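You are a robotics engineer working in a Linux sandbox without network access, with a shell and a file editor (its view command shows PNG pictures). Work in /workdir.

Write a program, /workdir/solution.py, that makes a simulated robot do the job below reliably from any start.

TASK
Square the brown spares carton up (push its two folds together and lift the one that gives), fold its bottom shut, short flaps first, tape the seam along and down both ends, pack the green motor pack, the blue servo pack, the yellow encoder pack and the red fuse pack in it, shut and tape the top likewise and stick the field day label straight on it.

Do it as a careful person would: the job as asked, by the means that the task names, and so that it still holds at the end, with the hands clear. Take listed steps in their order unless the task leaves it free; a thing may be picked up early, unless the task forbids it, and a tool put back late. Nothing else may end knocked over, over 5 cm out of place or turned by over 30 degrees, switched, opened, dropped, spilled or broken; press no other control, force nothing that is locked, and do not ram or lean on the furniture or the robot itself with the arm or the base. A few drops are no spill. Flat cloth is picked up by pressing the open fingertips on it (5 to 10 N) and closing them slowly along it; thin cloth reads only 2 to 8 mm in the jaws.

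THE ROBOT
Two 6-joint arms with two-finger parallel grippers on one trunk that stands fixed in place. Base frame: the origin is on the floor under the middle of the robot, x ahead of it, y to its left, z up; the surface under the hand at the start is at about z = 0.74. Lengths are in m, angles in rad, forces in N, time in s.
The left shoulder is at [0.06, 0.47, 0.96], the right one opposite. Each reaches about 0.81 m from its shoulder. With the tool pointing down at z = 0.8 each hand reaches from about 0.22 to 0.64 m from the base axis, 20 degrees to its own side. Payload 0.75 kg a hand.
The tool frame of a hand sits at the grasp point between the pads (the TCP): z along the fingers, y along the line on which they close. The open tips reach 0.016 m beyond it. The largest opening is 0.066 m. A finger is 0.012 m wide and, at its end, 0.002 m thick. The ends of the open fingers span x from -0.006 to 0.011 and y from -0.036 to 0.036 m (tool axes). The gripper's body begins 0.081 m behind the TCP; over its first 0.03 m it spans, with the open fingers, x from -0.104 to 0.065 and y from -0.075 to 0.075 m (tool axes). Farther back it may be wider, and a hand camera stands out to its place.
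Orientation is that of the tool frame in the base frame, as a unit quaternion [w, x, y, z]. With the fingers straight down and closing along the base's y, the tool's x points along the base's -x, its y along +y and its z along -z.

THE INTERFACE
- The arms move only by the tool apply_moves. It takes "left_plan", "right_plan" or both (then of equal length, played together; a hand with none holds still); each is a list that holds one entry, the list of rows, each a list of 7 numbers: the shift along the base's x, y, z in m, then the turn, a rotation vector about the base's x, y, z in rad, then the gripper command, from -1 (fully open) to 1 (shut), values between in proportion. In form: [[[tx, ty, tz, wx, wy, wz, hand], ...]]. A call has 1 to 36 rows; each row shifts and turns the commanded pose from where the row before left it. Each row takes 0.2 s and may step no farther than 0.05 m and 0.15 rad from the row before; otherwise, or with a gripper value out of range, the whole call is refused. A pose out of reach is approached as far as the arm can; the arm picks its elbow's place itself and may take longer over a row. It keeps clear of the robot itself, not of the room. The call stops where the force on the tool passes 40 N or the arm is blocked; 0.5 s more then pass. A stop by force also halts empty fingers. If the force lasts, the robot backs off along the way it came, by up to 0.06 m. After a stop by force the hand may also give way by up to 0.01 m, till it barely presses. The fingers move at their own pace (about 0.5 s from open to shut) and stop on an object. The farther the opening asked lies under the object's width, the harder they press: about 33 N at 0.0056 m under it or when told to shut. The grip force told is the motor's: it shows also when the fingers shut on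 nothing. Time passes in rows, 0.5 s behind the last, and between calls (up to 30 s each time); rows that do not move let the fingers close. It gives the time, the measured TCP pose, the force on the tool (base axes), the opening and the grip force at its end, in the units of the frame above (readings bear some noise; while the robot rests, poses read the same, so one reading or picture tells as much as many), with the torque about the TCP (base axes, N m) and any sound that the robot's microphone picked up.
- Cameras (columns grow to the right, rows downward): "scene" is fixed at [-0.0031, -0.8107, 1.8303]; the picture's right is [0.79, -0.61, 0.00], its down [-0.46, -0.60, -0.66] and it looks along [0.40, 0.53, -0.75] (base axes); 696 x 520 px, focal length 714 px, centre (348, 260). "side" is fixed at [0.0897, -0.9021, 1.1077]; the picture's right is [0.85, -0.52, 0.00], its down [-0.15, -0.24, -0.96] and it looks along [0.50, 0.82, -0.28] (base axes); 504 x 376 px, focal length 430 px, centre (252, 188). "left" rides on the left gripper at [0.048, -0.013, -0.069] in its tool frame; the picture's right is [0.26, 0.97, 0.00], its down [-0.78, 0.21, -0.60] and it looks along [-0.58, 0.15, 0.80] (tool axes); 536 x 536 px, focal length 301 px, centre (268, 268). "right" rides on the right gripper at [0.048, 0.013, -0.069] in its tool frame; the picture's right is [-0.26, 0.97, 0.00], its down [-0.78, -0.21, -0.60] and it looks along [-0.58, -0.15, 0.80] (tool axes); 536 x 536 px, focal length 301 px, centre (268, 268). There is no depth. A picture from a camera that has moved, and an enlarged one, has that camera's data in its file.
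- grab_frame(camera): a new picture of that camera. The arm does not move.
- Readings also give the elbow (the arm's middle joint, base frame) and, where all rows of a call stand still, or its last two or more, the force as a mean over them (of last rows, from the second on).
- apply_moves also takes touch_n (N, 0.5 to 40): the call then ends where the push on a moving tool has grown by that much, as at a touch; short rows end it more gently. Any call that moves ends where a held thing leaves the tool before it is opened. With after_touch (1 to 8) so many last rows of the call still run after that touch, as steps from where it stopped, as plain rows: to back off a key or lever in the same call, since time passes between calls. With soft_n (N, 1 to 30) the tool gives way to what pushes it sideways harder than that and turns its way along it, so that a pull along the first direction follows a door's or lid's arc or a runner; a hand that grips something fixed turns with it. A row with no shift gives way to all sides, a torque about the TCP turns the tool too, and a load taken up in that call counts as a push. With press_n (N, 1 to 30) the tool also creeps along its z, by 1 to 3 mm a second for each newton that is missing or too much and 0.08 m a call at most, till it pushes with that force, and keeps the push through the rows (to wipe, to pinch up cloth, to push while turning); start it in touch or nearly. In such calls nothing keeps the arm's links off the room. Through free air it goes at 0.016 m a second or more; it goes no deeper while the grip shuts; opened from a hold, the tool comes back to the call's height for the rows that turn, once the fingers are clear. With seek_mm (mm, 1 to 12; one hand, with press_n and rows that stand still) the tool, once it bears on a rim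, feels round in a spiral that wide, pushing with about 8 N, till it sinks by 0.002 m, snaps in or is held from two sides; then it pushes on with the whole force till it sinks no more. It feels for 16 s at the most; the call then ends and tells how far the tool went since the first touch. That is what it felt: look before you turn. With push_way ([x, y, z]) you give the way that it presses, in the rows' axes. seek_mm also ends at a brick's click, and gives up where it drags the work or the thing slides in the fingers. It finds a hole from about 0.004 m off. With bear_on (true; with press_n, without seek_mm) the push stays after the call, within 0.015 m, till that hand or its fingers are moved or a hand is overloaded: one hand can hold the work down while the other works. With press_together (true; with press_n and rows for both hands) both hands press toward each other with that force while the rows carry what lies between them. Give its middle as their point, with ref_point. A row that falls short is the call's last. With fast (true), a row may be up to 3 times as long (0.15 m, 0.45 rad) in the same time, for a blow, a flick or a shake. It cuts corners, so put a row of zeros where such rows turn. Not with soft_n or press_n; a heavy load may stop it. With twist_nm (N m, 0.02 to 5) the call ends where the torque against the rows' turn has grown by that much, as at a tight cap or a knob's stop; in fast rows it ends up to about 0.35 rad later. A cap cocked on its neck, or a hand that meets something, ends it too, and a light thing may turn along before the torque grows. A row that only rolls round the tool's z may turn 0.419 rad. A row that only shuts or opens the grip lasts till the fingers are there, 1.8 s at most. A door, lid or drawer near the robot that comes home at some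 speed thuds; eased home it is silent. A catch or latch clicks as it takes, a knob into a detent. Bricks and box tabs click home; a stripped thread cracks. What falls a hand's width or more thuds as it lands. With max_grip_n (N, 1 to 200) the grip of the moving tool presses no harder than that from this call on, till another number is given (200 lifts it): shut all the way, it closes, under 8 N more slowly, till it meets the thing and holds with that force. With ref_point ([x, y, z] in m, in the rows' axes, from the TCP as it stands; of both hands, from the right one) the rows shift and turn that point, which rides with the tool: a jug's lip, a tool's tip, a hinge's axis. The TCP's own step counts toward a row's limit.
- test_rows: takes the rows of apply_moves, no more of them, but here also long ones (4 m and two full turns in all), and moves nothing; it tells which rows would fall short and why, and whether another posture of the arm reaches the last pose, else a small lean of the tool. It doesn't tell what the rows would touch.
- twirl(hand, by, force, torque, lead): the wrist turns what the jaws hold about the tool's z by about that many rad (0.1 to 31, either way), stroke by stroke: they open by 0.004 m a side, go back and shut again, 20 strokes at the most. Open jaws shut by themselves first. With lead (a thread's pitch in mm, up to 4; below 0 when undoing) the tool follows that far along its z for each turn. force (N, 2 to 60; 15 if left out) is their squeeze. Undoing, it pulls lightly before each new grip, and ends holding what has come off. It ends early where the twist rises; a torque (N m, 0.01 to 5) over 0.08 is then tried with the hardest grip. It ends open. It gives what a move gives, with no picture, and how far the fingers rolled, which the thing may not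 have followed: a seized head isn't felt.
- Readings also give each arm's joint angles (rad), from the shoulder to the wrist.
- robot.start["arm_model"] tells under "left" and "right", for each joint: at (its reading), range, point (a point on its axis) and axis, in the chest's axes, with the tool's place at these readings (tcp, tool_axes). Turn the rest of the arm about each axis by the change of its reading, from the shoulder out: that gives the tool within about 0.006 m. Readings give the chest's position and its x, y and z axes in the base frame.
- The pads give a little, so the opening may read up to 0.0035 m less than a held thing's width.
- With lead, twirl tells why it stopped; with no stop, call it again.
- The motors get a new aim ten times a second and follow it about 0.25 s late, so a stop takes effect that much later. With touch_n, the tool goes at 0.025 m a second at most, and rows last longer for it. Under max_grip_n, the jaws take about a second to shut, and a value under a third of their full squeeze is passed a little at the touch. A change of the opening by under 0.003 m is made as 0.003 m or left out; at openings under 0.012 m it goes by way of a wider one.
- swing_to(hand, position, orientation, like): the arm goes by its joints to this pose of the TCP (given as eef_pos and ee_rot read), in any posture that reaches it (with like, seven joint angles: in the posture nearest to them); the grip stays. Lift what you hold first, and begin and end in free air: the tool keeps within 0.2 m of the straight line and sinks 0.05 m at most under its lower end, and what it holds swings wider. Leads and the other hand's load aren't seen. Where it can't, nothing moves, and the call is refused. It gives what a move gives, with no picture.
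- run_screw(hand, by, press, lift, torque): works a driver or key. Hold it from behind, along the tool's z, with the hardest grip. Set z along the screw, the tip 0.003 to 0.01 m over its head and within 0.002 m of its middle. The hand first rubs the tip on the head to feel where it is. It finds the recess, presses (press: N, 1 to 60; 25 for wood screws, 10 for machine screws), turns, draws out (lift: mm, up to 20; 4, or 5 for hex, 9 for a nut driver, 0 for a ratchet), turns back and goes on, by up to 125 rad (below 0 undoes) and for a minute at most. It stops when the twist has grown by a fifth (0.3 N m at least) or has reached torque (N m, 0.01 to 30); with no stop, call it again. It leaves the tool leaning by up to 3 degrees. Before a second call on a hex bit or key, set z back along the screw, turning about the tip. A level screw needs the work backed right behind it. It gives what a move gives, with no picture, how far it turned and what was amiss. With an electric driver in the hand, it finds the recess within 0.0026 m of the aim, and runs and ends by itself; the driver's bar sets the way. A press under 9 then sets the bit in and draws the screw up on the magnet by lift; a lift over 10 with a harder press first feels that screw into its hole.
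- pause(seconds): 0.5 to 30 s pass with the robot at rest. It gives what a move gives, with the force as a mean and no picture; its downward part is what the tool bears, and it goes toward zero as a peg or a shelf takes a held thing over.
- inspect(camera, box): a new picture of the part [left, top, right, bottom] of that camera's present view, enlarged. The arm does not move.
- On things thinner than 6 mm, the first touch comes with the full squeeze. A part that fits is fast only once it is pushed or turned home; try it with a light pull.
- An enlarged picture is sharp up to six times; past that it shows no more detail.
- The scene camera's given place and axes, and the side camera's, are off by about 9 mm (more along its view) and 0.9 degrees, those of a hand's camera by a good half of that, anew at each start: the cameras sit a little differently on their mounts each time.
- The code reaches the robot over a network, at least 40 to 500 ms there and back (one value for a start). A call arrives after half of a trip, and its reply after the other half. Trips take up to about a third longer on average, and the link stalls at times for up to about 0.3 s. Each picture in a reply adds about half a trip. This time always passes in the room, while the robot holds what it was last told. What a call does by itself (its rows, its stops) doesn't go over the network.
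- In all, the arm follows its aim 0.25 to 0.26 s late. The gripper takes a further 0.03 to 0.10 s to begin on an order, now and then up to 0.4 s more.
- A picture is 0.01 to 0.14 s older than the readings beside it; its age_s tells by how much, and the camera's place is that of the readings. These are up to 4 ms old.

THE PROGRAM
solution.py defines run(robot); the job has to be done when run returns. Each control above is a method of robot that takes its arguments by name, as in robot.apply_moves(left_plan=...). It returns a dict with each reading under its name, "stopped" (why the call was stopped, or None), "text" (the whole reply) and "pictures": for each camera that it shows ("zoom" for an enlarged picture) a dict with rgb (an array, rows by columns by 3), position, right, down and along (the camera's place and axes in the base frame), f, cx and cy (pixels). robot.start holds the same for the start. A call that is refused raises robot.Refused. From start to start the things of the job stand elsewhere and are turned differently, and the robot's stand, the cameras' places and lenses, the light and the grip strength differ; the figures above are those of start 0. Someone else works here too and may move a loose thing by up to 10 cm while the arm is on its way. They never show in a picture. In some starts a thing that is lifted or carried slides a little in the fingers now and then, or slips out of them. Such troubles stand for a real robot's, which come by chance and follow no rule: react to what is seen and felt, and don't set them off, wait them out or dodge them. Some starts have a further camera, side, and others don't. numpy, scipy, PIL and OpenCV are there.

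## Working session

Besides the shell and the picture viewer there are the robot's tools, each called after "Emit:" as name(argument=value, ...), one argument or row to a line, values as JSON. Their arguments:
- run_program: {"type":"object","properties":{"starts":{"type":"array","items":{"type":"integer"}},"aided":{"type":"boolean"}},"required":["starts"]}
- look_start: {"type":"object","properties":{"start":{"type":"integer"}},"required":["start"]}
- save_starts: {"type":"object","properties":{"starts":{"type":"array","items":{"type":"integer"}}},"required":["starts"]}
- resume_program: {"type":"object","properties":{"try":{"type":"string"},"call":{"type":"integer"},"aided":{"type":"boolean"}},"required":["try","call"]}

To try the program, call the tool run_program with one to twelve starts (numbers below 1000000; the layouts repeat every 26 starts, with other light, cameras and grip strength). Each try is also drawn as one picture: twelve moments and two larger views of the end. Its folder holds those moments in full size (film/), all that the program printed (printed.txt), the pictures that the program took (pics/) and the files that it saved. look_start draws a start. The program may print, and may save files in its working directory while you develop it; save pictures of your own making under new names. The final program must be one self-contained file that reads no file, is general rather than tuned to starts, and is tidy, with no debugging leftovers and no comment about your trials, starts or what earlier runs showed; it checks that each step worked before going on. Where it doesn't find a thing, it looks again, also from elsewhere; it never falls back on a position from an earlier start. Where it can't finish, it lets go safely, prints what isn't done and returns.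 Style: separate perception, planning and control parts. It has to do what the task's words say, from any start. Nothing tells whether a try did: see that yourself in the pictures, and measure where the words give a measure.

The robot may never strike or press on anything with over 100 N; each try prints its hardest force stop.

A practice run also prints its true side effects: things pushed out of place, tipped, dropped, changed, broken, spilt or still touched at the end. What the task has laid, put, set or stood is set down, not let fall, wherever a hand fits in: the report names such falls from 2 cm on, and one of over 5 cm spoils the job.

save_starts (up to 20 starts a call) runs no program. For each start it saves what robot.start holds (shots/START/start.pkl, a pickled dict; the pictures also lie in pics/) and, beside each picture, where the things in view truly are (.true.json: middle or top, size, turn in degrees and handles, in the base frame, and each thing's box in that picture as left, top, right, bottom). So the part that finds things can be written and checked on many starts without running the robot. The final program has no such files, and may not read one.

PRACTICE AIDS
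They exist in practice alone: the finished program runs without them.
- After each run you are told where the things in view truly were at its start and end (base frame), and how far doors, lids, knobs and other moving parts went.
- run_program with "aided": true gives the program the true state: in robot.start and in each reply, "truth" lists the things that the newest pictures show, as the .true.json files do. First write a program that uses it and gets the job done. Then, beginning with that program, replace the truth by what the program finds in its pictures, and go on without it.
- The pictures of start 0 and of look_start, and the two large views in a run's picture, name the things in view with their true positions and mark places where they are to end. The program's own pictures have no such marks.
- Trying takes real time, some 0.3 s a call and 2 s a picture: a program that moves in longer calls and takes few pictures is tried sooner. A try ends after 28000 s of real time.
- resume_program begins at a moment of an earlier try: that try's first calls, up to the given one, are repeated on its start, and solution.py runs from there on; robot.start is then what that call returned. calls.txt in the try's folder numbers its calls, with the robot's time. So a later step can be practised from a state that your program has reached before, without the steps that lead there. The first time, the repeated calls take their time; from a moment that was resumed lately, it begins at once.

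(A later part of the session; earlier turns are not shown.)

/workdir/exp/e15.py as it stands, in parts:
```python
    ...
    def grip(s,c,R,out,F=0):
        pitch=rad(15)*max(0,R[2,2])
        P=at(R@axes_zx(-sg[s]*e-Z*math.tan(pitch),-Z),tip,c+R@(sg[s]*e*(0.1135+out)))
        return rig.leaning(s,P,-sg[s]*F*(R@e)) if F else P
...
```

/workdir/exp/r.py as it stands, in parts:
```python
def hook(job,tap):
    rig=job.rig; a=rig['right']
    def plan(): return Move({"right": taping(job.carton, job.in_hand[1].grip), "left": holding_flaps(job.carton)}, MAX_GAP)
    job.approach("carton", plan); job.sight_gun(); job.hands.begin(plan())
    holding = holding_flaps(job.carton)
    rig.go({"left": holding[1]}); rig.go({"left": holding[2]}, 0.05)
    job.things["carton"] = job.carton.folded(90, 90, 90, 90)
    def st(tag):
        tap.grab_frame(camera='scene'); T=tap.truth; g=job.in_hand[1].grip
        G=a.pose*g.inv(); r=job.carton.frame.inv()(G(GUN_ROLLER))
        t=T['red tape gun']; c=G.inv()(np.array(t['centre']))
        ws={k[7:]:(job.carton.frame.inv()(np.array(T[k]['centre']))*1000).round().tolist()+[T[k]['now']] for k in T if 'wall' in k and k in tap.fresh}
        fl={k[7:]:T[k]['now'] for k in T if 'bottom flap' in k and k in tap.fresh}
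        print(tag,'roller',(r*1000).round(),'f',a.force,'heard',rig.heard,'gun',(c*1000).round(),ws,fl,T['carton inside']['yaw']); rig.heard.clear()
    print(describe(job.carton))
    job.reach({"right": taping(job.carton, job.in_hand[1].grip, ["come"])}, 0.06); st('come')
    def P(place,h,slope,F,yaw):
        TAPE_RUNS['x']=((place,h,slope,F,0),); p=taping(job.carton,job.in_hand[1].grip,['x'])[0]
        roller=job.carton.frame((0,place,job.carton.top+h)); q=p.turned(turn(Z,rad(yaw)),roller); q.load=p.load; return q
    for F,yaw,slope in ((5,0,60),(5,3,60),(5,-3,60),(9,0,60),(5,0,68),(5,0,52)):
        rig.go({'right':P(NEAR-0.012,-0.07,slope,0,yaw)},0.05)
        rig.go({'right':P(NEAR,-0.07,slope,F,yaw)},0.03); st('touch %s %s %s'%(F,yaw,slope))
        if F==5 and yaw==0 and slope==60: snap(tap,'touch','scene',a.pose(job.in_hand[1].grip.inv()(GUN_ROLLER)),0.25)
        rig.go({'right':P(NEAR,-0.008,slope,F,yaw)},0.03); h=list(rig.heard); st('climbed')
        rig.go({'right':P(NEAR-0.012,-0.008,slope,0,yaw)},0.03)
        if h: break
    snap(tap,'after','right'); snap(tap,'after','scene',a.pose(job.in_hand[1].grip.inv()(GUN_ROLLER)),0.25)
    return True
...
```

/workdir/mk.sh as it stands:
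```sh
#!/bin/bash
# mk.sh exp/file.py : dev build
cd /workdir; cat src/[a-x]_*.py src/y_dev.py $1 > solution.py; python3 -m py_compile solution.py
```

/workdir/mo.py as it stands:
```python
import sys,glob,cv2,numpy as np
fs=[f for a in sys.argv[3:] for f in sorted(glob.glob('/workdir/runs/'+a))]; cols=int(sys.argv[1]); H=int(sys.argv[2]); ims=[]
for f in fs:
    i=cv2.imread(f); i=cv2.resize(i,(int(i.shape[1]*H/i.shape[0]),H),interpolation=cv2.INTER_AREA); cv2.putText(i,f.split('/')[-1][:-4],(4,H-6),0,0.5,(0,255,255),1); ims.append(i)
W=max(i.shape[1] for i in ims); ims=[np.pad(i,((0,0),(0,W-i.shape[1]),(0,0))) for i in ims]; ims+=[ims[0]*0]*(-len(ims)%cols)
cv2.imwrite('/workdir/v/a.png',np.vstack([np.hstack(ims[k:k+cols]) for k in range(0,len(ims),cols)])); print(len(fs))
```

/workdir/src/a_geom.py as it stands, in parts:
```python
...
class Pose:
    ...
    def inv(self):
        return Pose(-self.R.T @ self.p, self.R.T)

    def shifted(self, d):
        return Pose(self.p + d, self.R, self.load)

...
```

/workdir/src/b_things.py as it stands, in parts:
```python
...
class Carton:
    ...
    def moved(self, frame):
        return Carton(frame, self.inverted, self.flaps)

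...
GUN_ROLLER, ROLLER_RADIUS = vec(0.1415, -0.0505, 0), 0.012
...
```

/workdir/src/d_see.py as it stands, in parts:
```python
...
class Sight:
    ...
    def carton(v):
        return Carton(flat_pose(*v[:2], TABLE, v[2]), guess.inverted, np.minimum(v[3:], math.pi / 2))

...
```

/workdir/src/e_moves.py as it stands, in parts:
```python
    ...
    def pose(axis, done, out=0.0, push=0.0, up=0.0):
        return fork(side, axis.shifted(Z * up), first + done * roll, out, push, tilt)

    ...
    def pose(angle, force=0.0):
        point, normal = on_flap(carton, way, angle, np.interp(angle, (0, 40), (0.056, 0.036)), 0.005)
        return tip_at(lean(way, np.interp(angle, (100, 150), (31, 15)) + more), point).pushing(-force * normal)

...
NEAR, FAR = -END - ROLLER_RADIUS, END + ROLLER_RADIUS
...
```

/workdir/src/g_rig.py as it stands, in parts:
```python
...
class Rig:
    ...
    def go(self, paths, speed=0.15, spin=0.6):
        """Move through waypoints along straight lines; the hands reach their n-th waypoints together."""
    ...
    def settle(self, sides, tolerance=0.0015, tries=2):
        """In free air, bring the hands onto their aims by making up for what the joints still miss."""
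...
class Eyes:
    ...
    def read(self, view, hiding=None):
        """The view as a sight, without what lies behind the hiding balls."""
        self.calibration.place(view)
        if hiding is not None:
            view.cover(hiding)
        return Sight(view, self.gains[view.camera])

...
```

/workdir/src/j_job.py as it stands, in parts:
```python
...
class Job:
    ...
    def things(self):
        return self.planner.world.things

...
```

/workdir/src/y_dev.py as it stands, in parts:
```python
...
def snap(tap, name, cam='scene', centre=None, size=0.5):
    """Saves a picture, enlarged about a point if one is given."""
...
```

Emit:
resume_program(
  try="063_start8",
  call=305,
  aided=true,
)

```text
start 8: the program ran to its end; ended at 682 s after 54 calls; force stops 0; side effects: sp carton back bottom is still touched; sp carton front bottom is still touched; sp gun is still touched; picture: runs/074_start8/film.png
truly, at the start (base frame, m): brown spares carton middle [0.383, -0.287, 0.742], turned -7.0 degrees; green motor pack middle [0.329, 0.038, 0.76], turned -167.0 degrees; brown spares carton inside top [0.377, -0.331, 0.818], turned -7.0 degrees; blue servo pack middle [0.58, -0.101, 0.757], turned 53.0 degrees; yellow encoder pack middle [0.421, -0.121, 0.759], turned 109.0 degrees; red fuse pack middle [0.402, 0.117, 0.752], turned 161.0 degrees; field day label middle [0.501, 0.013, 0.815], turned -90.0 degrees; brown spares carton left bottom flap middle [0.337, -0.367, 0.748], turned to 0.0 degrees (shut 90.0, open 0.0); brown spares carton front bottom flap middle [0.371, -0.375, 0.742], turned to 0.0 degrees (shut 90.0, open 0.0); brown spares carton left wall middle [0.348, -0.282, 0.748], turned to 2.0 degrees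 (shut 90.0, open 0.0); brown spares carton back bottom flap middle [0.52, -0.394, 0.751], turned to 0.0 degrees (shut 90.0, open 0.0); brown spares carton back wall middle [0.532, -0.306, 0.751], turned to 178.0 degrees (shut 90.0, open 0.0); brown spares carton left top flap middle [0.359, -0.198, 0.748], turned to 0.0 degrees (shut 90.0, open 0.0); brown spares carton right bottom flap middle [0.555, -0.395, 0.744], turned to -0.0 degrees (shut 90.0, open 0.0); brown spares carton front top flap middle [0.394, -0.199, 0.742], turned to 0.0 degrees (shut 90.0, open 0.0); red tape gun middle [0.433, -0.629, 0.769], turned 15.0 degrees
truly, at the end (base frame, m): brown spares carton middle [0.289, -0.213, 0.866], turned -49.0 degrees; blue servo pack middle [0.556, 0.387, 0.757], turned 171.0 degrees; yellow encoder pack middle [0.296, 0.302, 0.759], turned 100.0 degrees; red fuse pack middle [0.395, 0.244, 0.752], turned -42.0 degrees; field day label middle [0.501, 0.013, 0.815], turned -90.0 degrees; brown spares carton back bottom flap middle [0.381, -0.143, 0.916], turned to 90.4 degrees (shut 90.0, open 0.0); brown spares carton front bottom flap middle [0.319, -0.188, 0.916], turned to 90.3 degrees (shut 90.0, open 0.0); red tape gun middle [0.428, -0.269, 1.057], turned -54.0 degrees; brown spares carton right bottom flap middle [0.399, -0.22, 0.91], turned to 93.0 degrees (shut 90.0, open 0.0); brown spares carton back wall middle [0.41, -0.118, 0.865], turned to 92.4 degrees (shut 90.0, open 0.0); brown spares carton right wall middle [0.423, -0.25, 0.866], turned to 87.6 degrees (shut 90.0, open 0.0); brown spares carton front top flap middle [0.29, -0.213, 0.778], turned to 2.1 degrees (shut 90.0, open 0.0); brown spares carton back top flap middle [0.416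, -0.113, 0.777], turned to -13.5 degrees (shut 90.0, open 0.0); brown spares carton right top flap middle [0.422, -0.251, 0.781], turned to -0.1 degrees (shut 90.0, open 0.0); label feeder middle [0.538, 0.013, 0.777], turned -90.0 degrees; carton leaflet middle [0.768, -0.234, 0.873], turned -80.0 degrees
truly, parts that move: brown spares carton left bottom flap turns from 90 (shut) to 0 (open) degrees: 0 at the start, 0 to 90.7 on the way, 90.7 at the end; brown spares carton front bottom flap turns from 90 (shut) to 0 (open) degrees: 0 at the start, 0 to 90.3 on the way, 90.3 at the end; brown spares carton left wall turns from 90 (shut) to 0 (open) degrees: 2 at the start, 2 to 87.5 on the way, 87.5 at the end; brown spares carton back bottom flap turns from 90 (shut) to 0 (open) degrees: 0 at the start, 0 to 90.4 on the way, 90.4 at the end; brown spares carton back wall turns from 90 (shut) to 0 (open) degrees: 178 at the start, 92.4 to 178 on the way, 92.4 at the end; brown spares carton left top flap turns from 90 (shut) to 0 (open) degrees: 0 at the start, 0 to 13.8 on the way, 13.8 at the end; brown spares carton right bottom flap turns from 90 (shut) to 0 (open) degrees: -0 at the start, -0 to 93 on the way, 93 at the end; brown spares carton front top flap turns from 90 (shut) to 0 (open) degrees: 0 at the start, 0 to 2.1 on the way, 2.1 at the end
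un [-3. -3. -3.] {'back wall': [77.0, 26.0, 125.0, 92.5], 'right wall': [8.0, -88.0, 126.0, 87.5]} {'front bottom flap': 90.3, 'back bottom flap': 90.4, 'right bottom flap': 93.0} -51.0
climbed roller [   9. -105.  173.] f [ 2.2 -0.5 -5.9] heard [] gun [-4. -3. -3.] {'back wall': [77.0, 26.0, 125.0, 92.5], 'right wall': [8.0, -88.0, 126.0, 87.5]} {'left bottom flap': 90.7, 'front bottom flap': 90.3, 'back bottom flap': 90.4, 'right bottom flap': 93.0} -51.0
touch 5 -3 60 roller [   5. -119.  110.] f [ 0.9 -6.1 -3.7] heard [] gun [-3. -3. -2.] {'back wall': [77.0, 26.0, 125.0, 92.5], 'right wall': [8.0, -88.0, 126.0, 87.5]} {'front bottom flap': 90.3, 'back bottom flap': 90.4, 'right bottom flap': 93.0} -51.0
climbed roller [   9. -106.  172.] f [ 3.2 -0.7 -6.1] heard [] gun [-3. -4. -2.] {'back wall': [77.0, 26.0, 125.0, 92.5], 'right wall': [7.0, -88.0, 126.0, 87.5]} {'left bottom flap': 90.7, 'front bottom flap': 90.3, 'back bottom flap': 90.4, 'right bottom flap': 93.0} -51.0
touch 9 0 60 roller [  8. -95. 107.] f [ 3.4 -7.4 -1.9] heard [] gun [-3. -3. -2.] {'back wall': [75.0, 49.0, 125.0, 92.5], 'right wall': [11.0, -67.0, 126.0, 87.5]} {'front bottom flap': 90.3, 'back bottom flap': 90.4, 'right bottom flap': 93.0} -51.0
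climbed roller [ 13. -83. 170.] f [ 3.9 -1.4 -6.3] heard [] gun [-3. -3. -2.] {'back wall': [75.0, 49.0, 125.0, 92.4], 'right wall': [11.0, -67.0, 126.0, 87.6]} {'front bottom flap': 90.3, 'back bottom flap': 90.4, 'right bottom flap': 93.0} -51.0
touch 5 0 68 roller [  9. -91. 109.] f [ 4.7  1.4 -3.6] heard [] gun [-2. -3. -2.] {'back wall': [75.0, 49.0, 125.0, 92.4], 'right wall': [11.0, -67.0, 126.0, 87.6]} {'front bottom flap': 90.3, 'back bottom flap': 90.4, 'right bottom flap': 93.0} -49.0
climbed roller [ 12. -94. 175.] f [ 1.5  0.6 -7.5] heard [] gun [-2. -3. -4.] {'back wall': [75.0, 49.0, 125.0, 92.4], 'right wall': [11.0, -67.0, 126.0, 87.6]} {'front bottom flap': 90.3, 'back bottom flap': 90.4, 'right bottom flap': 93.0} -49.0
touch 5 0 52 roller [   6. -110.  109.] f [-0.1 -5.3 -2.9] heard [] gun [-2. -2. -3.] {'back wall': [75.0, 49.0, 125.0, 92.4], 'right wall': [11.0, -67.0, 126.0, 87.6]} {'front bottom flap': 90.3, 'back bottom flap': 90.4, 'right bottom flap': 93.0} -49.0
climbed roller [  9. -94. 168.] f [ 1.7  0.5 -6.8] heard [] gun [-3. -3. -2.] {'back wall': [75.0, 49.0, 125.0, 92.4], 'right wall': [11.0, -67.0, 126.0, 87.6]} {'front bottom flap': 90.3, 'back bottom flap': 90.4, 'right bottom flap': 93.0} -49.0
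```

```bash
cd /workdir && cat runs/074_start8/printed.txt | sed -E "s/\{'(left|front) bottom.*\}//; s/ +/ /g" | cut -c1-220; python3 mo.py 3 500 "074_start8/s_*"
```

```text
carton(0.376 -0.201 34.7) inv [90. 90. 90. 90.]
come roller [ 1. -144. 123.] f [-0.8 0.3 -2.5] heard [] gun [-4. -3. -3.] {'back wall': [77.0, 6.0, 126.0, 92.5], 'right wall': [5.0, -105.0, 126.0, 87.5]} -53.0
touch 5 0 60 roller [ 3. -122. 109.] f [ 2.4 -8.9 -4.4] heard [] gun [-4. -3. -3.] {'back wall': [77.0, 26.0, 125.0, 92.5], 'right wall': [8.0, -88.0, 126.0, 87.5]} -51.0
climbed roller [ 9. -104. 172.] f [ 2.2 -0.7 -6.7] heard [] gun [-4. -2. -3.] {'back wall': [77.0, 26.0, 125.0, 92.5], 'right wall': [8.0, -88.0, 126.0, 87.5]} -51.0
touch 5 3 60 roller [ 4. -123. 111.] f [ 1.5 -7.8 -3.3] heard [] gun [-3. -3. -3.] {'back wall': [77.0, 26.0, 125.0, 92.5], 'right wall': [8.0, -88.0, 126.0, 87.5]} -51.0
climbed roller [ 9. -105. 173.] f [ 2.2 -0.5 -5.9] heard [] gun [-4. -3. -3.] {'back wall': [77.0, 26.0, 125.0, 92.5], 'right wall': [8.0, -88.0, 126.0, 87.5]} -51.0
touch 5 -3 60 roller [ 5. -119. 110.] f [ 0.9 -6.1 -3.7] heard [] gun [-3. -3. -2.] {'back wall': [77.0, 26.0, 125.0, 92.5], 'right wall': [8.0, -88.0, 126.0, 87.5]} -51.0
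climbed roller [ 9. -106. 172.] f [ 3.2 -0.7 -6.1] heard [] gun [-3. -4. -2.] {'back wall': [77.0, 26.0, 125.0, 92.5], 'right wall': [7.0, -88.0, 126.0, 87.5]} -51.0
touch 9 0 60 roller [ 8. -95. 107.] f [ 3.4 -7.4 -1.9] heard [] gun [-3. -3. -2.] {'back wall': [75.0, 49.0, 125.0, 92.5], 'right wall': [11.0, -67.0, 126.0, 87.5]} -51.0
climbed roller [ 13. -83. 170.] f [ 3.9 -1.4 -6.3] heard [] gun [-3. -3. -2.] {'back wall': [75.0, 49.0, 125.0, 92.4], 'right wall': [11.0, -67.0, 126.0, 87.6]} -51.0
touch 5 0 68 roller [ 9. -91. 109.] f [ 4.7 1.4 -3.6] heard [] gun [-2. -3. -2.] {'back wall': [75.0, 49.0, 125.0, 92.4], 'right wall': [11.0, -67.0, 126.0, 87.6]} -49.0
climbed roller [ 12. -94. 175.] f [ 1.5 0.6 -7.5] heard [] gun [-2. -3. -4.] {'back wall': [75.0, 49.0, 125.0, 92.4], 'right wall': [11.0, -67.0, 126.0, 87.6]} -49.0
touch 5 0 52 roller [ 6. -110. 109.] f [-0.1 -5.3 -2.9] heard [] gun [-2. -2. -3.] {'back wall': [75.0, 49.0, 125.0, 92.4], 'right wall': [11.0, -67.0, 126.0, 87.6]} -49.0
climbed roller [ 9. -94. 168.] f [ 1.7 0.5 -6.8] heard [] gun [-3. -3. -2.] {'back wall': [75.0, 49.0, 125.0, 92.4], 'right wall': [11.0, -67.0, 126.0, 87.6]} -49.0
3
```

View /workdir/v/a.png

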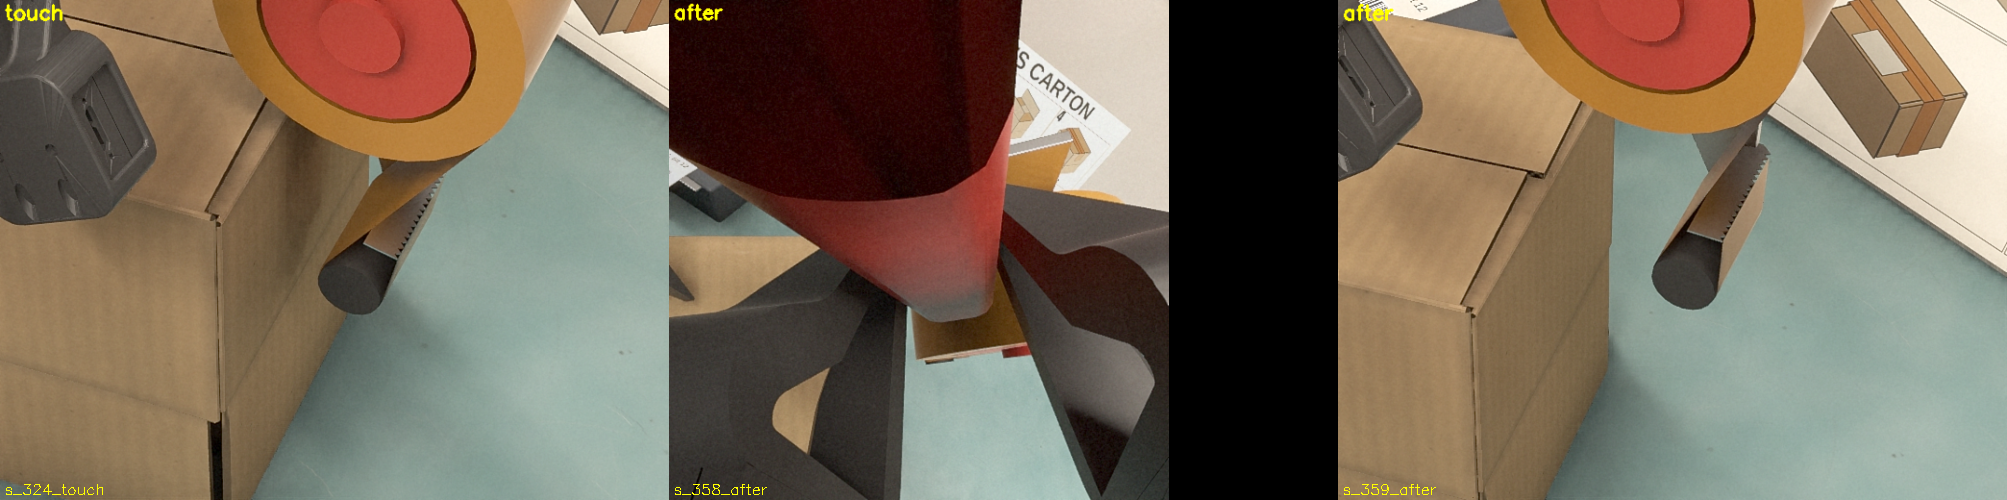

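```bash
cd /workdir && python3 - <<'E'
s=open('exp/r.py').read()
a=s.index("    for F,yaw,slope"); b=s.index("    snap(tap,'after','right')")
s=s[:a]+'''    ro=job.in_hand[1].grip.inv()(GUN_ROLLER); seam=job.carton.frame.R[:,1]
    for F,yaw,slope,d in ((5,0,60,-0.055),(5,0,60,-0.045),(5,0,70,-0.05),(5,3,60,-0.045),(5,-3,60,-0.045),(9,0,60,-0.045)):
        rig.go({'right':P(NEAR-0.015,d,slope,0,yaw)},0.05); rig.settle(['right'])
        rig.go({'right':P(NEAR,d,slope,F,yaw)},0.03); b=(a.pose(ro)-a.aim(ro))@seam; st('touch %s %s %s %s b%.0f'%(F,yaw,slope,d,b*1000))
        job.things["carton"] = job.carton.moved(job.carton.frame.shifted(b * seam))
        snap(tap,'touch','scene',a.pose(ro)+Z*0.03,0.2)
        rig.go({'right':P(NEAR,-0.002,slope,F,yaw)},0.03); h=list(rig.heard); st('climbed')
        rig.go({'right':P(NEAR-0.015,-0.008,slope,0,yaw)},0.03)
        if h: break
'''+s[b:].replace("snap(tap,'after','right'); ","")
s=s.replace(",ws,fl,",",ws.get('right wall'),")
open('exp/r.py','w').write(s)
E
./mk.sh exp/r.py
```

```text
(no output)
```

Emit:
resume_program(
  try="063_start8",
  call=305,
  aided=true,
)

```text
start 8: the program ran to its end; ended at 652 s after 39 calls; force stops 0; side effects: sp carton back bottom is still touched; sp carton front bottom is still touched; sp gun is still touched; picture: runs/075_start8/film.png
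truly, at the start (base frame, m): brown spares carton middle [0.383, -0.287, 0.742], turned -7.0 degrees; green motor pack middle [0.329, 0.038, 0.76], turned -167.0 degrees; brown spares carton inside top [0.377, -0.331, 0.818], turned -7.0 degrees; blue servo pack middle [0.58, -0.101, 0.757], turned 53.0 degrees; yellow encoder pack middle [0.421, -0.121, 0.759], turned 109.0 degrees; red fuse pack middle [0.402, 0.117, 0.752], turned 161.0 degrees; field day label middle [0.501, 0.013, 0.815], turned -90.0 degrees; brown spares carton left bottom flap middle [0.337, -0.367, 0.748], turned to 0.0 degrees (shut 90.0, open 0.0); brown spares carton front bottom flap middle [0.371, -0.375, 0.742], turned to 0.0 degrees (shut 90.0, open 0.0); brown spares carton left wall middle [0.348, -0.282, 0.748], turned to 2.0 degrees (shut 90.0, open 0.0); brown spares carton back bottom flap middle [0.52, -0.394, 0.751], turned to 0.0 degrees (shut 90.0, open 0.0); brown spares carton back wall middle [0.532, -0.306, 0.751], turned to 178.0 degrees (shut 90.0, open 0.0); brown spares carton left top flap middle [0.359, -0.198, 0.748], turned to 0.0 degrees (shut 90.0, open 0.0); brown spares carton right bottom flap middle [0.555, -0.395, 0.744], turned to -0.0 degrees (shut 90.0, open 0.0); brown spares carton front top flap middle [0.394, -0.199, 0.742], turned to 0.0 degrees (shut 90.0, open 0.0); red tape gun middle [0.433, -0.629, 0.769], turned 15.0 degrees
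truly, at the end (base frame, m): brown spares carton middle [0.309, -0.238, 0.866], turned -53.0 degrees; brown spares carton inside top [0.371, -0.192, 0.911], turned -53.0 degrees; red fuse pack middle [0.395, 0.244, 0.752], turned -42.0 degrees; field day label middle [0.501, 0.013, 0.815], turned -90.0 degrees; brown spares carton left bottom flap middle [0.327, -0.136, 0.912], turned to 90.7 degrees (shut 90.0, open 0.0); red tape gun middle [0.454, -0.31, 1.06], turned -57.0 degrees; brown spares carton front bottom flap middle [0.34, -0.215, 0.917], turned to 90.3 degrees (shut 90.0, open 0.0); brown spares carton back bottom flap middle [0.405, -0.173, 0.916], turned to 90.4 degrees (shut 90.0, open 0.0); brown spares carton back wall middle [0.435, -0.15, 0.866], turned to 92.5 degrees (shut 90.0, open 0.0); brown spares carton right bottom flap middle [0.418, -0.252, 0.911], turned to 93.0 degrees (shut 90.0, open 0.0); brown spares carton right wall middle [0.44, -0.283, 0.866], turned to 87.5 degrees (shut 90.0, open 0.0); brown spares carton front top flap middle [0.31, -0.237, 0.778], turned to 2.1 degrees (shut 90.0, open 0.0); brown spares carton back top flap middle [0.44, -0.147, 0.777], turned to -8.9 degrees (shut 90.0, open 0.0); brown spares carton right top flap middle [0.439, -0.284, 0.781], turned to -0.1 degrees (shut 90.0, open 0.0); label feeder middle [0.538, 0.013, 0.777], turned -90.0 degrees; carton leaflet middle [0.768, -0.234, 0.873], turned -80.0 degrees
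truly, parts that move: brown spares carton left bottom flap turns from 90 (shut) to 0 (open) degrees: 0 at the start, 0 to 90.7 on the way, 90.7 at the end; brown spares carton front bottom flap turns from 90 (shut) to 0 (open) degrees: 0 at the start, 0 to 90.3 on the way, 90.3 at the end; brown spares carton left wall turns from 90 (shut) to 0 (open) degrees: 2 at the start, 2 to 87.5 on the way, 87.5 at the end; brown spares carton back bottom flap turns from 90 (shut) to 0 (open) degrees: 0 at the start, 0 to 90.4 on the way, 90.4 at the end; brown spares carton back wall turns from 90 (shut) to 0 (open) degrees: 178 at the start, 92.5 to 178 on the way, 92.5 at the end; brown spares carton left top flap turns from 90 (shut) to 0 (open) degrees: 0 at the start, 0 to 13.8 on the way, 13.8 at the end; brown spares carton right bottom flap turns from 90 (shut) to 0 (open) degrees: -0 at the start, -0 to 93 on the way, 93 at the end; brown spares carton front top flap turns from 90 (shut) to 0 (open) degrees: 0 at the start, 0 to 2.1 on the way, 2.1 at the end
carton(0.376 -0.201 34.7) inv [90. 90. 90. 90.]
come roller [  -1. -144.  123.] f [-0.4  0.4 -2.8] heard [] gun [-3. -3. -2.] [5.0, -105.0, 126.0, 87.5] -53.0
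touch 5 0 60 -0.055 b-6 roller [   1. -131.  125.] f [ 3.3 -9.3 -2.3] heard [] gun [-2. -2. -2.] [5.0, -105.0, 126.0, 87.5] -53.0
climbed roller [  10. -106.  181.] f [ 3.2 -1.  -4.2] heard [] gun [-2. -2. -2.] [5.0, -99.0, 126.0, 87.5] -53.0
touch 5 0 60 -0.045 b1 roller [   1. -124.  132.] f [ 2.2 -7.2 -4.7] heard [] gun [-2. -3. -3.] [6.0, -98.0, 126.0, 87.5] -53.0
climbed roller [   6. -113.  178.] f [ 3.2 -2.1 -4.8] heard [] gun [-3. -3. -2.] [6.0, -99.0, 126.0, 87.5] -53.0
touch 5 0 70 -0.05 b8 roller [   3. -117.  127.] f [ 7.6 -1.6 -5.3] heard [] gun [-0. -4. -2.] [6.0, -99.0, 126.0, 87.5] -53.0
climbed roller [   4. -123.  178.] f [ 3.8 -2.7 -5.3] heard ['heard: rip'] gun [-3. -4. -3.] [6.0, -107.0, 126.0, 87.5] -53.0
```

```bash
cd /workdir && cat runs/075_start8/printed.txt | sed -E "s/ +/ /g" | cut -c1-220; python3 mo.py 4 380 "075_start8/s_*"
```

```text
carton(0.376 -0.201 34.7) inv [90. 90. 90. 90.]
come roller [ -1. -144. 123.] f [-0.4 0.4 -2.8] heard [] gun [-3. -3. -2.] [5.0, -105.0, 126.0, 87.5] -53.0
touch 5 0 60 -0.055 b-6 roller [ 1. -131. 125.] f [ 3.3 -9.3 -2.3] heard [] gun [-2. -2. -2.] [5.0, -105.0, 126.0, 87.5] -53.0
climbed roller [ 10. -106. 181.] f [ 3.2 -1. -4.2] heard [] gun [-2. -2. -2.] [5.0, -99.0, 126.0, 87.5] -53.0
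touch 5 0 60 -0.045 b1 roller [ 1. -124. 132.] f [ 2.2 -7.2 -4.7] heard [] gun [-2. -3. -3.] [6.0, -98.0, 126.0, 87.5] -53.0
climbed roller [ 6. -113. 178.] f [ 3.2 -2.1 -4.8] heard [] gun [-3. -3. -2.] [6.0, -99.0, 126.0, 87.5] -53.0
touch 5 0 70 -0.05 b8 roller [ 3. -117. 127.] f [ 7.6 -1.6 -5.3] heard [] gun [-0. -4. -2.] [6.0, -99.0, 126.0, 87.5] -53.0
climbed roller [ 4. -123. 178.] f [ 3.8 -2.7 -5.3] heard ['heard: rip'] gun [-3. -4. -3.] [6.0, -107.0, 126.0, 87.5] -53.0
4
```

View /workdir/v/a.png

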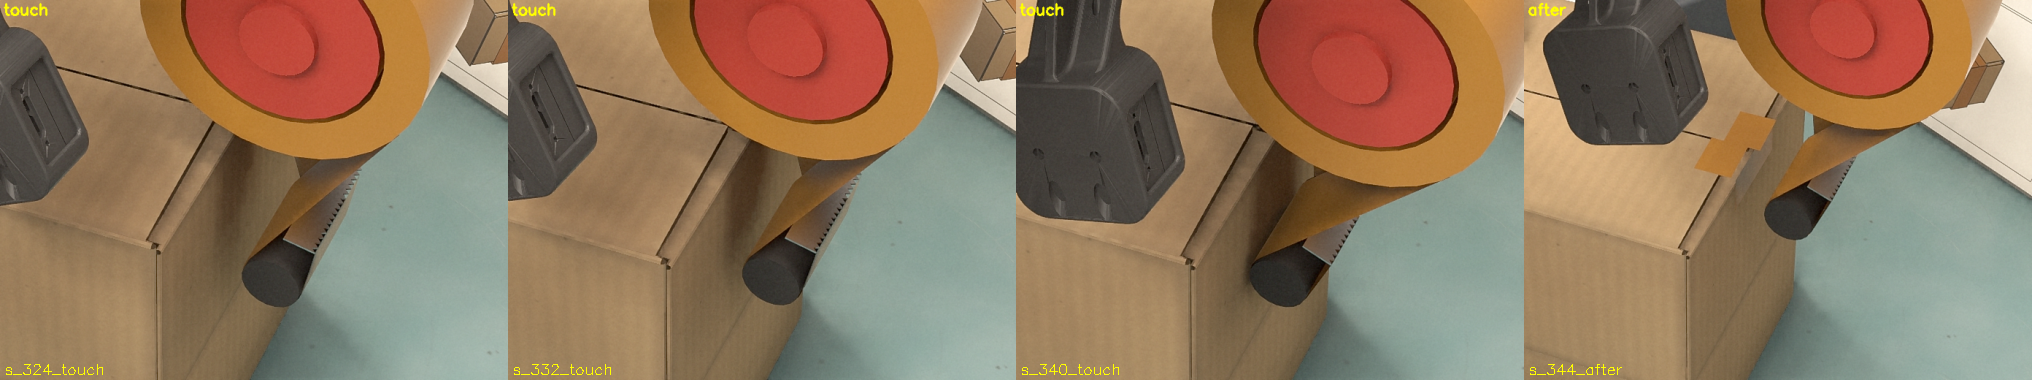

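```bash
cd /workdir && python3 -c "
import cv2
a=cv2.imread('runs/075_start8/s_344_after.png'); b=cv2.imread('runs/075_start8/s_324_touch.png'); print(a.shape)
a=cv2.resize(a[100:400,180:480],None,fx=3,fy=3,interpolation=cv2.INTER_CUBIC); b=cv2.resize(b[130:430,250:550],None,fx=3,fy=3,interpolation=cv2.INTER_CUBIC)
import numpy as np
cv2.imwrite('v/a.png',np.hstack([a,b]))"; sed -n '/def work_place/,/def traffic/p' src/f_plan.py
```

```text
(520, 696, 3)
    def work_place(self):
        usual = flat_pose(0.42, -0.18, TABLE, rad(30))
        return choose([(effort(usual, place), place) for place in places((0.34, 0.48, 0.01), (-0.24, -0.12, 0.02),
                                                                        (10, 40, 5))],
                      self.work_margins, "work on the carton")

    def traffic(self, way, work):
```

View /workdir/v/a.png

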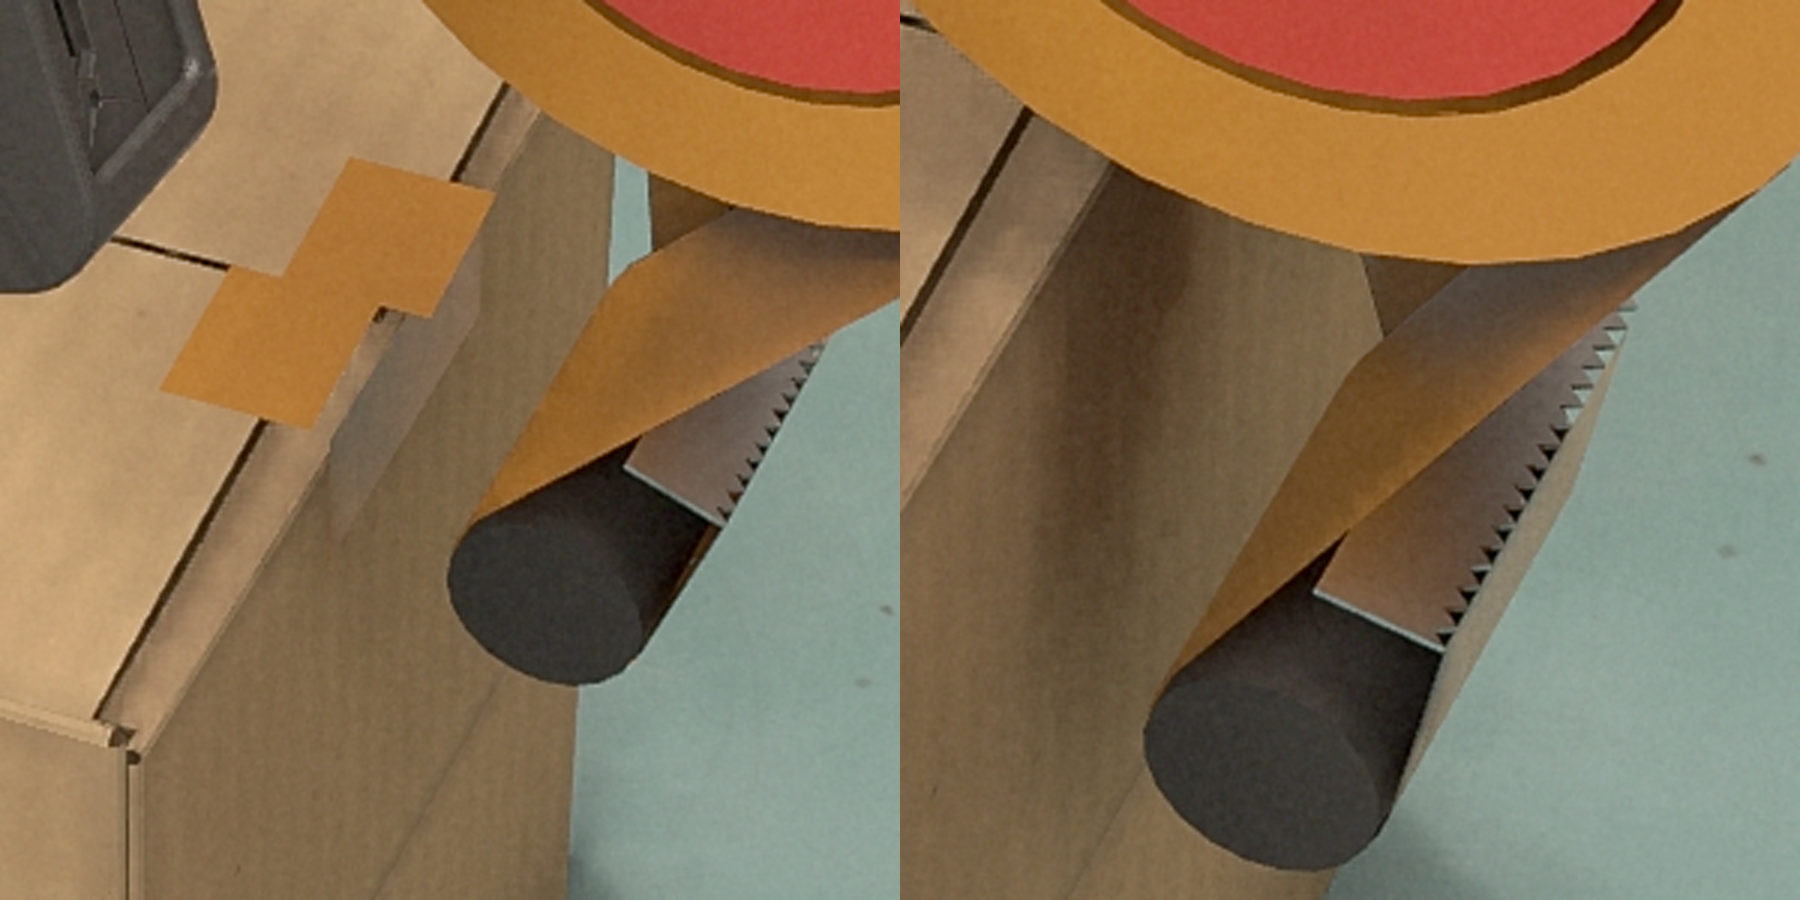

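```bash
cd /workdir && sed -n 1,260p src/f_plan.py
```

```text
# ======================================================================
# Planning: room, reach and places. A margin of 1 is ample; under 0 a move can't be made.
# ======================================================================

SAFE_LEVEL = TABLE + 0.32
STAND = Block.spanning(Pose(), (-0.3, 0.17), (-0.7, 0.7), (0, 0.85))
GIVE = 0.004  # m by which a hand aims beyond its place for each newton that it exerts

# Balls (x, y, z, radius) that cover a shut finger and the rest of a hand, in the tool frame.
FINGER_BALLS = np.array([(0.002, 0.001, 0.012, 0.004), (0, 0.005, -0.005, 0.008), (0, 0.01, -0.028, 0.015),
                         (0, 0.014, -0.055, 0.022)])
HAND_BALLS = np.array([(0, -0.055, -0.095, 0.022), (0, 0, -0.095, 0.03), (0, 0.055, -0.095, 0.022), (0, 0, -0.14, 0.04),
                       (0, 0, -0.2, 0.04), (0.05, 0, -0.08, 0.026), (-0.08, 0, -0.125, 0.03)])


def outline(*things):
    """Tiny balls all over things."""
    points = np.concatenate([block.surface() for thing in things for block in thing.blocks()])
    return np.column_stack([points, np.full(len(points), 0.001)])


def swept(balls, poses):
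    return np.concatenate([np.column_stack([pose(balls[:, :3]), balls[:, 3]]) for pose in poses])


def apart(balls, others):
    distances = np.linalg.norm(balls[:, None, :3] - others[None, :, :3], axis=2)
    return float((distances - balls[:, 3:] - others[:, 3]).min())


def distance_from(block, balls):
    """How far a block is from the nearest of the balls."""
    return float((block.distance(balls[:, :3]) - balls[:, 3]).min())


def choose(options, margins, purpose):
    """Of (cost, option) pairs, the option whose least margin is best for its cost."""
    best, choice = -math.inf, None
    for cost, option in sorted(options, key=lambda pair: pair[0]):
        least = 1.0
        if least - cost <= best:
            break
        for margin in margins(option):
            least = min(least, margin)
            if least <= max(0.0, best + cost):
                break
        else:
            best, choice = least - cost, option
    if choice is None:
        raise Trouble("there is no room or no reach to " + purpose)
    return choice


def places(xs, ys, yaws):
    """Frames on the table, on a grid given by (first, last, step) three times; the turn is in degrees."""
    ranges = [np.arange(first, last + step / 2, step) for first, last, step in (xs, ys, yaws)]
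    return [flat_pose(x, y, TABLE, rad(yaw)) for x, y, yaw in itertools.product(*ranges)]


def effort(a, b):
    """The cost of moving a thing between two frames."""
    return norm((b.p - a.p)[:2]) + 0.2 * abs(wrap(b.yaw - a.yaw))


Move = collections.namedtuple("Move", "paths gap")  # each hand's waypoints, and the jaws' gap


class Grasp(collections.namedtuple("Grasp", "side block grip gap")):
    """A hand's move onto a pack; the grip is its pose in the frame of the pack's block."""

    @property
    def paths(self):
        return {self.side: descent(self.block.pose * self.grip)}


class GunGrasp(collections.namedtuple("GunGrasp", "frame grip")):
    """The right hand's move onto the lying gun, whose frame this is."""

    side, gap = "right", 0.052

    @property
    def paths(self):
        return {"right": fetching(self.frame * self.grip)}


class Labelling(collections.namedtuple("Labelling", "side label flip skew place tilt")):
    """A hand's move onto the label, with its grip, the label's place on the carton and the other hand's lean there."""

    gap = 0.03

    @property
    def paths(self):
        return {self.side: peeling(self.label, self.flip, self.skew)}


class World:
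    """What is known to stand where."""

    def __init__(self, edge, things, clutter_points):
        self.edge, self.things, self.clutter = edge, things, cKDTree(clutter_points)
        self.lifted = None  # the name of a thing that a hand has taken from its place

    def but(self, name, thing):
        """The world as it would be with a thing elsewhere."""
        other = copy.copy(self)
        other.things = {**self.things, name: thing}
        return other

    def clearance(self, balls, without=()):
        points = balls[:, :3]
        distance = self.clutter.query(points, distance_upper_bound=0.12)[0] - 0.004
        blocks = [block for name, thing in self.things.items() if name not in (*without, self.lifted)
                  for block in thing.blocks()]
        for block in blocks + [STAND]:
            distance = np.minimum(distance, block.distance(points))
        return float((distance - balls[:, 3]).min())

    def room(self, balls, without=()):
        over_table = 1.0 if "table" in without else (balls[:, 2] - balls[:, 3] - TABLE).min() / 0.005
        return min(over_table, (self.clearance(balls, without) - 0.003) / 0.022)


class Planner:
    def __init__(self, models, world):
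        self.models, self.world = models, world

    def with_carton(self, carton):
        return Planner(self.models, self.world.but("carton", carton))

    def balls(self, side, poses, gap, held=None):
        """Balls that cover a hand, what it holds (balls in the tool frame) and its forearm, at all these poses."""
        model, finger = self.models[side], FINGER_BALLS + (0, gap / 2, 0, 0)
        hand = np.concatenate([finger, finger * (1, -1, 1, 1), HAND_BALLS] + ([] if held is None else [held]))
        wrists = np.array([pose.p - model.hand * pose.R[:, 2] for pose in poses])
        elbows = model.elbows(wrists)
        forearm = np.concatenate([wrists + k * (elbows - wrists) for k in (0.2, 0.4, 0.6, 0.8, 1.0)])
        return np.concatenate([swept(hand, poses), np.column_stack([forearm, np.full(len(forearm), 0.035)])])

    def margins(self, move, without=(), held=None):
        for side, path in move.paths.items():
            yield self.models[side].rate(path)[0]
        for side, path in move.paths.items():
            yield self.world.room(self.balls(side, along(path), move.gap, held), without)
            aims = [pose.shifted(GIVE * pose.load[:3]) for pose in path]
            yield distance_from(STAND, self.balls(side, aims, move.gap)) / 0.025

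    def route(self, side, here, goal, gap, held, others):
        """Joint angles to pass through on a clear way to a goal; others are the balls of the other arm."""
        model = self.models[side]

        def retreats(q):
            """Postures higher up and nearer the shoulder, each as a list of one stop; and the empty list."""
            pose = model.chain(q)[0]
            rise, inward = max(SAFE_LEVEL - pose.p[2], 0), unit((model.shoulder - pose.p) * (1, 1, 0))
            tracks = [model.follow(along([pose, pose.shifted(up * Z + back * inward)]), q)
                      for up, back in ((rise / 2, 0.02), (rise, 0.04), (rise + 0.08, 0.08), (rise, 0.18))]
            return [[]] + [[tuple(track[-1])] for track in tracks
                           if track is not None and model.room(track) > 0.05 and (track[:, 4] * q[4]).min() > 0]

        @functools.cache
        def clearance(a, b):
            track = np.concatenate([np.linspace(c, d, 2 + int(np.abs(d - c).max() / 0.08))
                                    for c, d in itertools.pairwise(model.stops(a, b))])
            balls = self.balls(side, [model.chain(q)[0] for q in track], gap, held)
            return min(self.world.clearance(balls), apart(balls, others) - 0.01, (balls[:, 2] - balls[:, 3]).min() - TABLE)

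        here, goal, home = tuple(here), tuple(goal), tuple(model.solve(self.home(side))[0])
        ends = min(clearance(here, here), clearance(goal, goal))
        floor, ample = min(0.0, ends - 0.006), min(0.03, ends - 0.002)
        ways = [[here] + up + aside + over + [goal] for up in retreats(here) for aside in ([], [home]) for over in retreats(goal)]
        way = choose([(0.02 * len(way) + 0.02 * np.abs(np.diff(way, axis=0)).max(1).sum(), way) for way in ways],
                     lambda way: ((clearance(*leg) - floor) / (ample - floor) for leg in zip(way, way[1:])),
                     "move the %s hand" % side)
        return np.array(way[1:])

    def home(self, side):
        return Pose((0.33, SIGN[side] * 0.36, SAFE_LEVEL), lean(vec(-1, SIGN[side] * 0.4, 0), 10))

    def watch(self, side, target, distance, toward, slant):
        """A move to where a hand's camera sees a target well, from about this bearing, distance and slant."""
        options = [(0.01 * abs(steeper) + 0.004 * abs(aside) + 2 * more,
                    Move({side: [watching(target, heading(toward + rad(aside)), distance + more, slant - steeper)]}, MAX_GAP))
                   for steeper in (20, 10, 0, -10, -20) for aside in (-30, 0, 30) for more in (0, 0.06, 0.15)]

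        def margins(move):
            yield from self.margins(move)
            yield (self.world.clearance(self.balls(side, move.paths[side], MAX_GAP)) - 0.02) / 0.03

        return choose(options, margins, "look with the %s hand" % side)

    # ---- the flat carton

    def drag(self, start, goal):
        """The move that takes the flat carton to a goal: by the right hand alone where it needn't turn."""
        def paths(side, spots):
            shoulder = self.models[side].shoulder
            for spot in (vec(x, y, 0) for x, y in spots):
                ends = [start.middle(spot), goal.middle(spot)]
                reach = max(norm((end - shoulder)[:2]) for end in ends)
                if reach < 0.66 and min(end[0] for end in ends) > self.world.edge + 0.02:
                    path = dragging(start, goal, spot, shoulder, float(np.interp(reach, (0.57, 0.63), (5, 16))))
                    yield spot, functools.cache(lambda path=path: min(
                        self.margins(Move({side: path}, 0.03), ("carton", *PACKS)))), path

        if abs(wrap(goal.frame.yaw - start.frame.yaw)) < rad(4):
            options = [(norm(spot), ([margin], {"right": path}))
                       for spot, margin, path in paths("right", itertools.product((-0.06, 0, 0.06), repeat=2))]
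        else:
            spots = list(itertools.product((-0.165, -0.11, 0, 0.11, 0.165), (-0.105, 0, 0.105)))
            options = [(3 * (0.4 - norm(a - b)), ([left_margin, right_margin], {"left": left, "right": right}))
                       for (a, left_margin, left), (b, right_margin, right)
                       in itertools.product(paths("left", spots), paths("right", spots))
                       if norm(a - b) > 0.24 and min(l.p[1] - r.p[1] for l, r in zip(left, right)) > 0.1]
        return Move(choose(options, lambda option: (margin() for margin in option[0]), "drag the carton")[1], 0.03)

    def sliding_room(self, start, goal):
        balls = swept(outline(Sleeve.flat(0, 0, 0)) - (0, 0, TABLE, 0), along([start.middle, goal.middle], 0.02, 0.1))
        return self.world.room(balls, ("carton", "table", *PACKS))

    def squaring_margins(self, frame):
        yield (frame.p[0] - self.world.edge - 0.075) / 0.03
        yield from self.margins(Move(squaring(frame), 0), ("carton", "table", *PACKS))
        leaning = [Sleeve(frame * Pose(-0.01 * X), rad(angle)) for angle in (90, 112, 135)]
        yield self.world.room(outline(Sleeve(frame), *leaning), ("carton", "table", *PACKS))

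    def squaring_place(self, flat):
        options = [(1.5 * effort(flat.middle, place), Sleeve.flat(*place.p[:2], place.yaw))
                   for place in places((0.34, 0.5, 0.02), (-0.32, -0.14, 0.02), (-100, -60, 5))]
        straight = [(cost - 0.1, Sleeve.flat(*option.middle.p[:2], flat.frame.yaw)) for cost, option in options
                    if abs(wrap(option.frame.yaw - flat.frame.yaw)) < rad(2.5)]
        return choose([(-0.3, flat)] + straight + options, lambda option: self.squaring_margins(option.frame),
                      "square the carton")

    def way(self, flat, goal):
        """The places through which the flat carton is dragged to a goal, turning it a part of the way at a time."""
        if goal is flat:
            return [flat]
        angle = wrap(goal.frame.yaw - flat.frame.yaw)
        turns = math.ceil((abs(angle) - rad(4)) / rad(35))
        spots = [tuple(place.p[:2]) for place in places((0.32, 0.5, 0.02), (-0.32, -0.12, 0.02), (0, 0, 1))]
        first, last = (0, *flat.middle.p[:2]), (turns, *goal.middle.p[:2])

        @functools.cache
        def at(stop):
            lying = Sleeve.flat(*stop[1:], flat.frame.yaw + angle * stop[0] / max(turns, 1))
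            return lying, min(1.0, (stop[1] - self.world.edge - 0.07) / 0.03, self.sliding_room(lying, lying))

        queue, reached = [(0.0, [first])], set()
        while queue:
            cost, stops = heapq.heappop(queue)
            stop = stops[-1]
            if stop in reached:
                continue
            if len(stops) > 1:
                (before, had), (lying, has) = at(stops[-2]), at(stop)
                if self.sliding_room(before, lying) < min(had, has, 0.3) - 0.1 or not self.can(self.drag, before, lying):
                    continue
            if stop == last:
```

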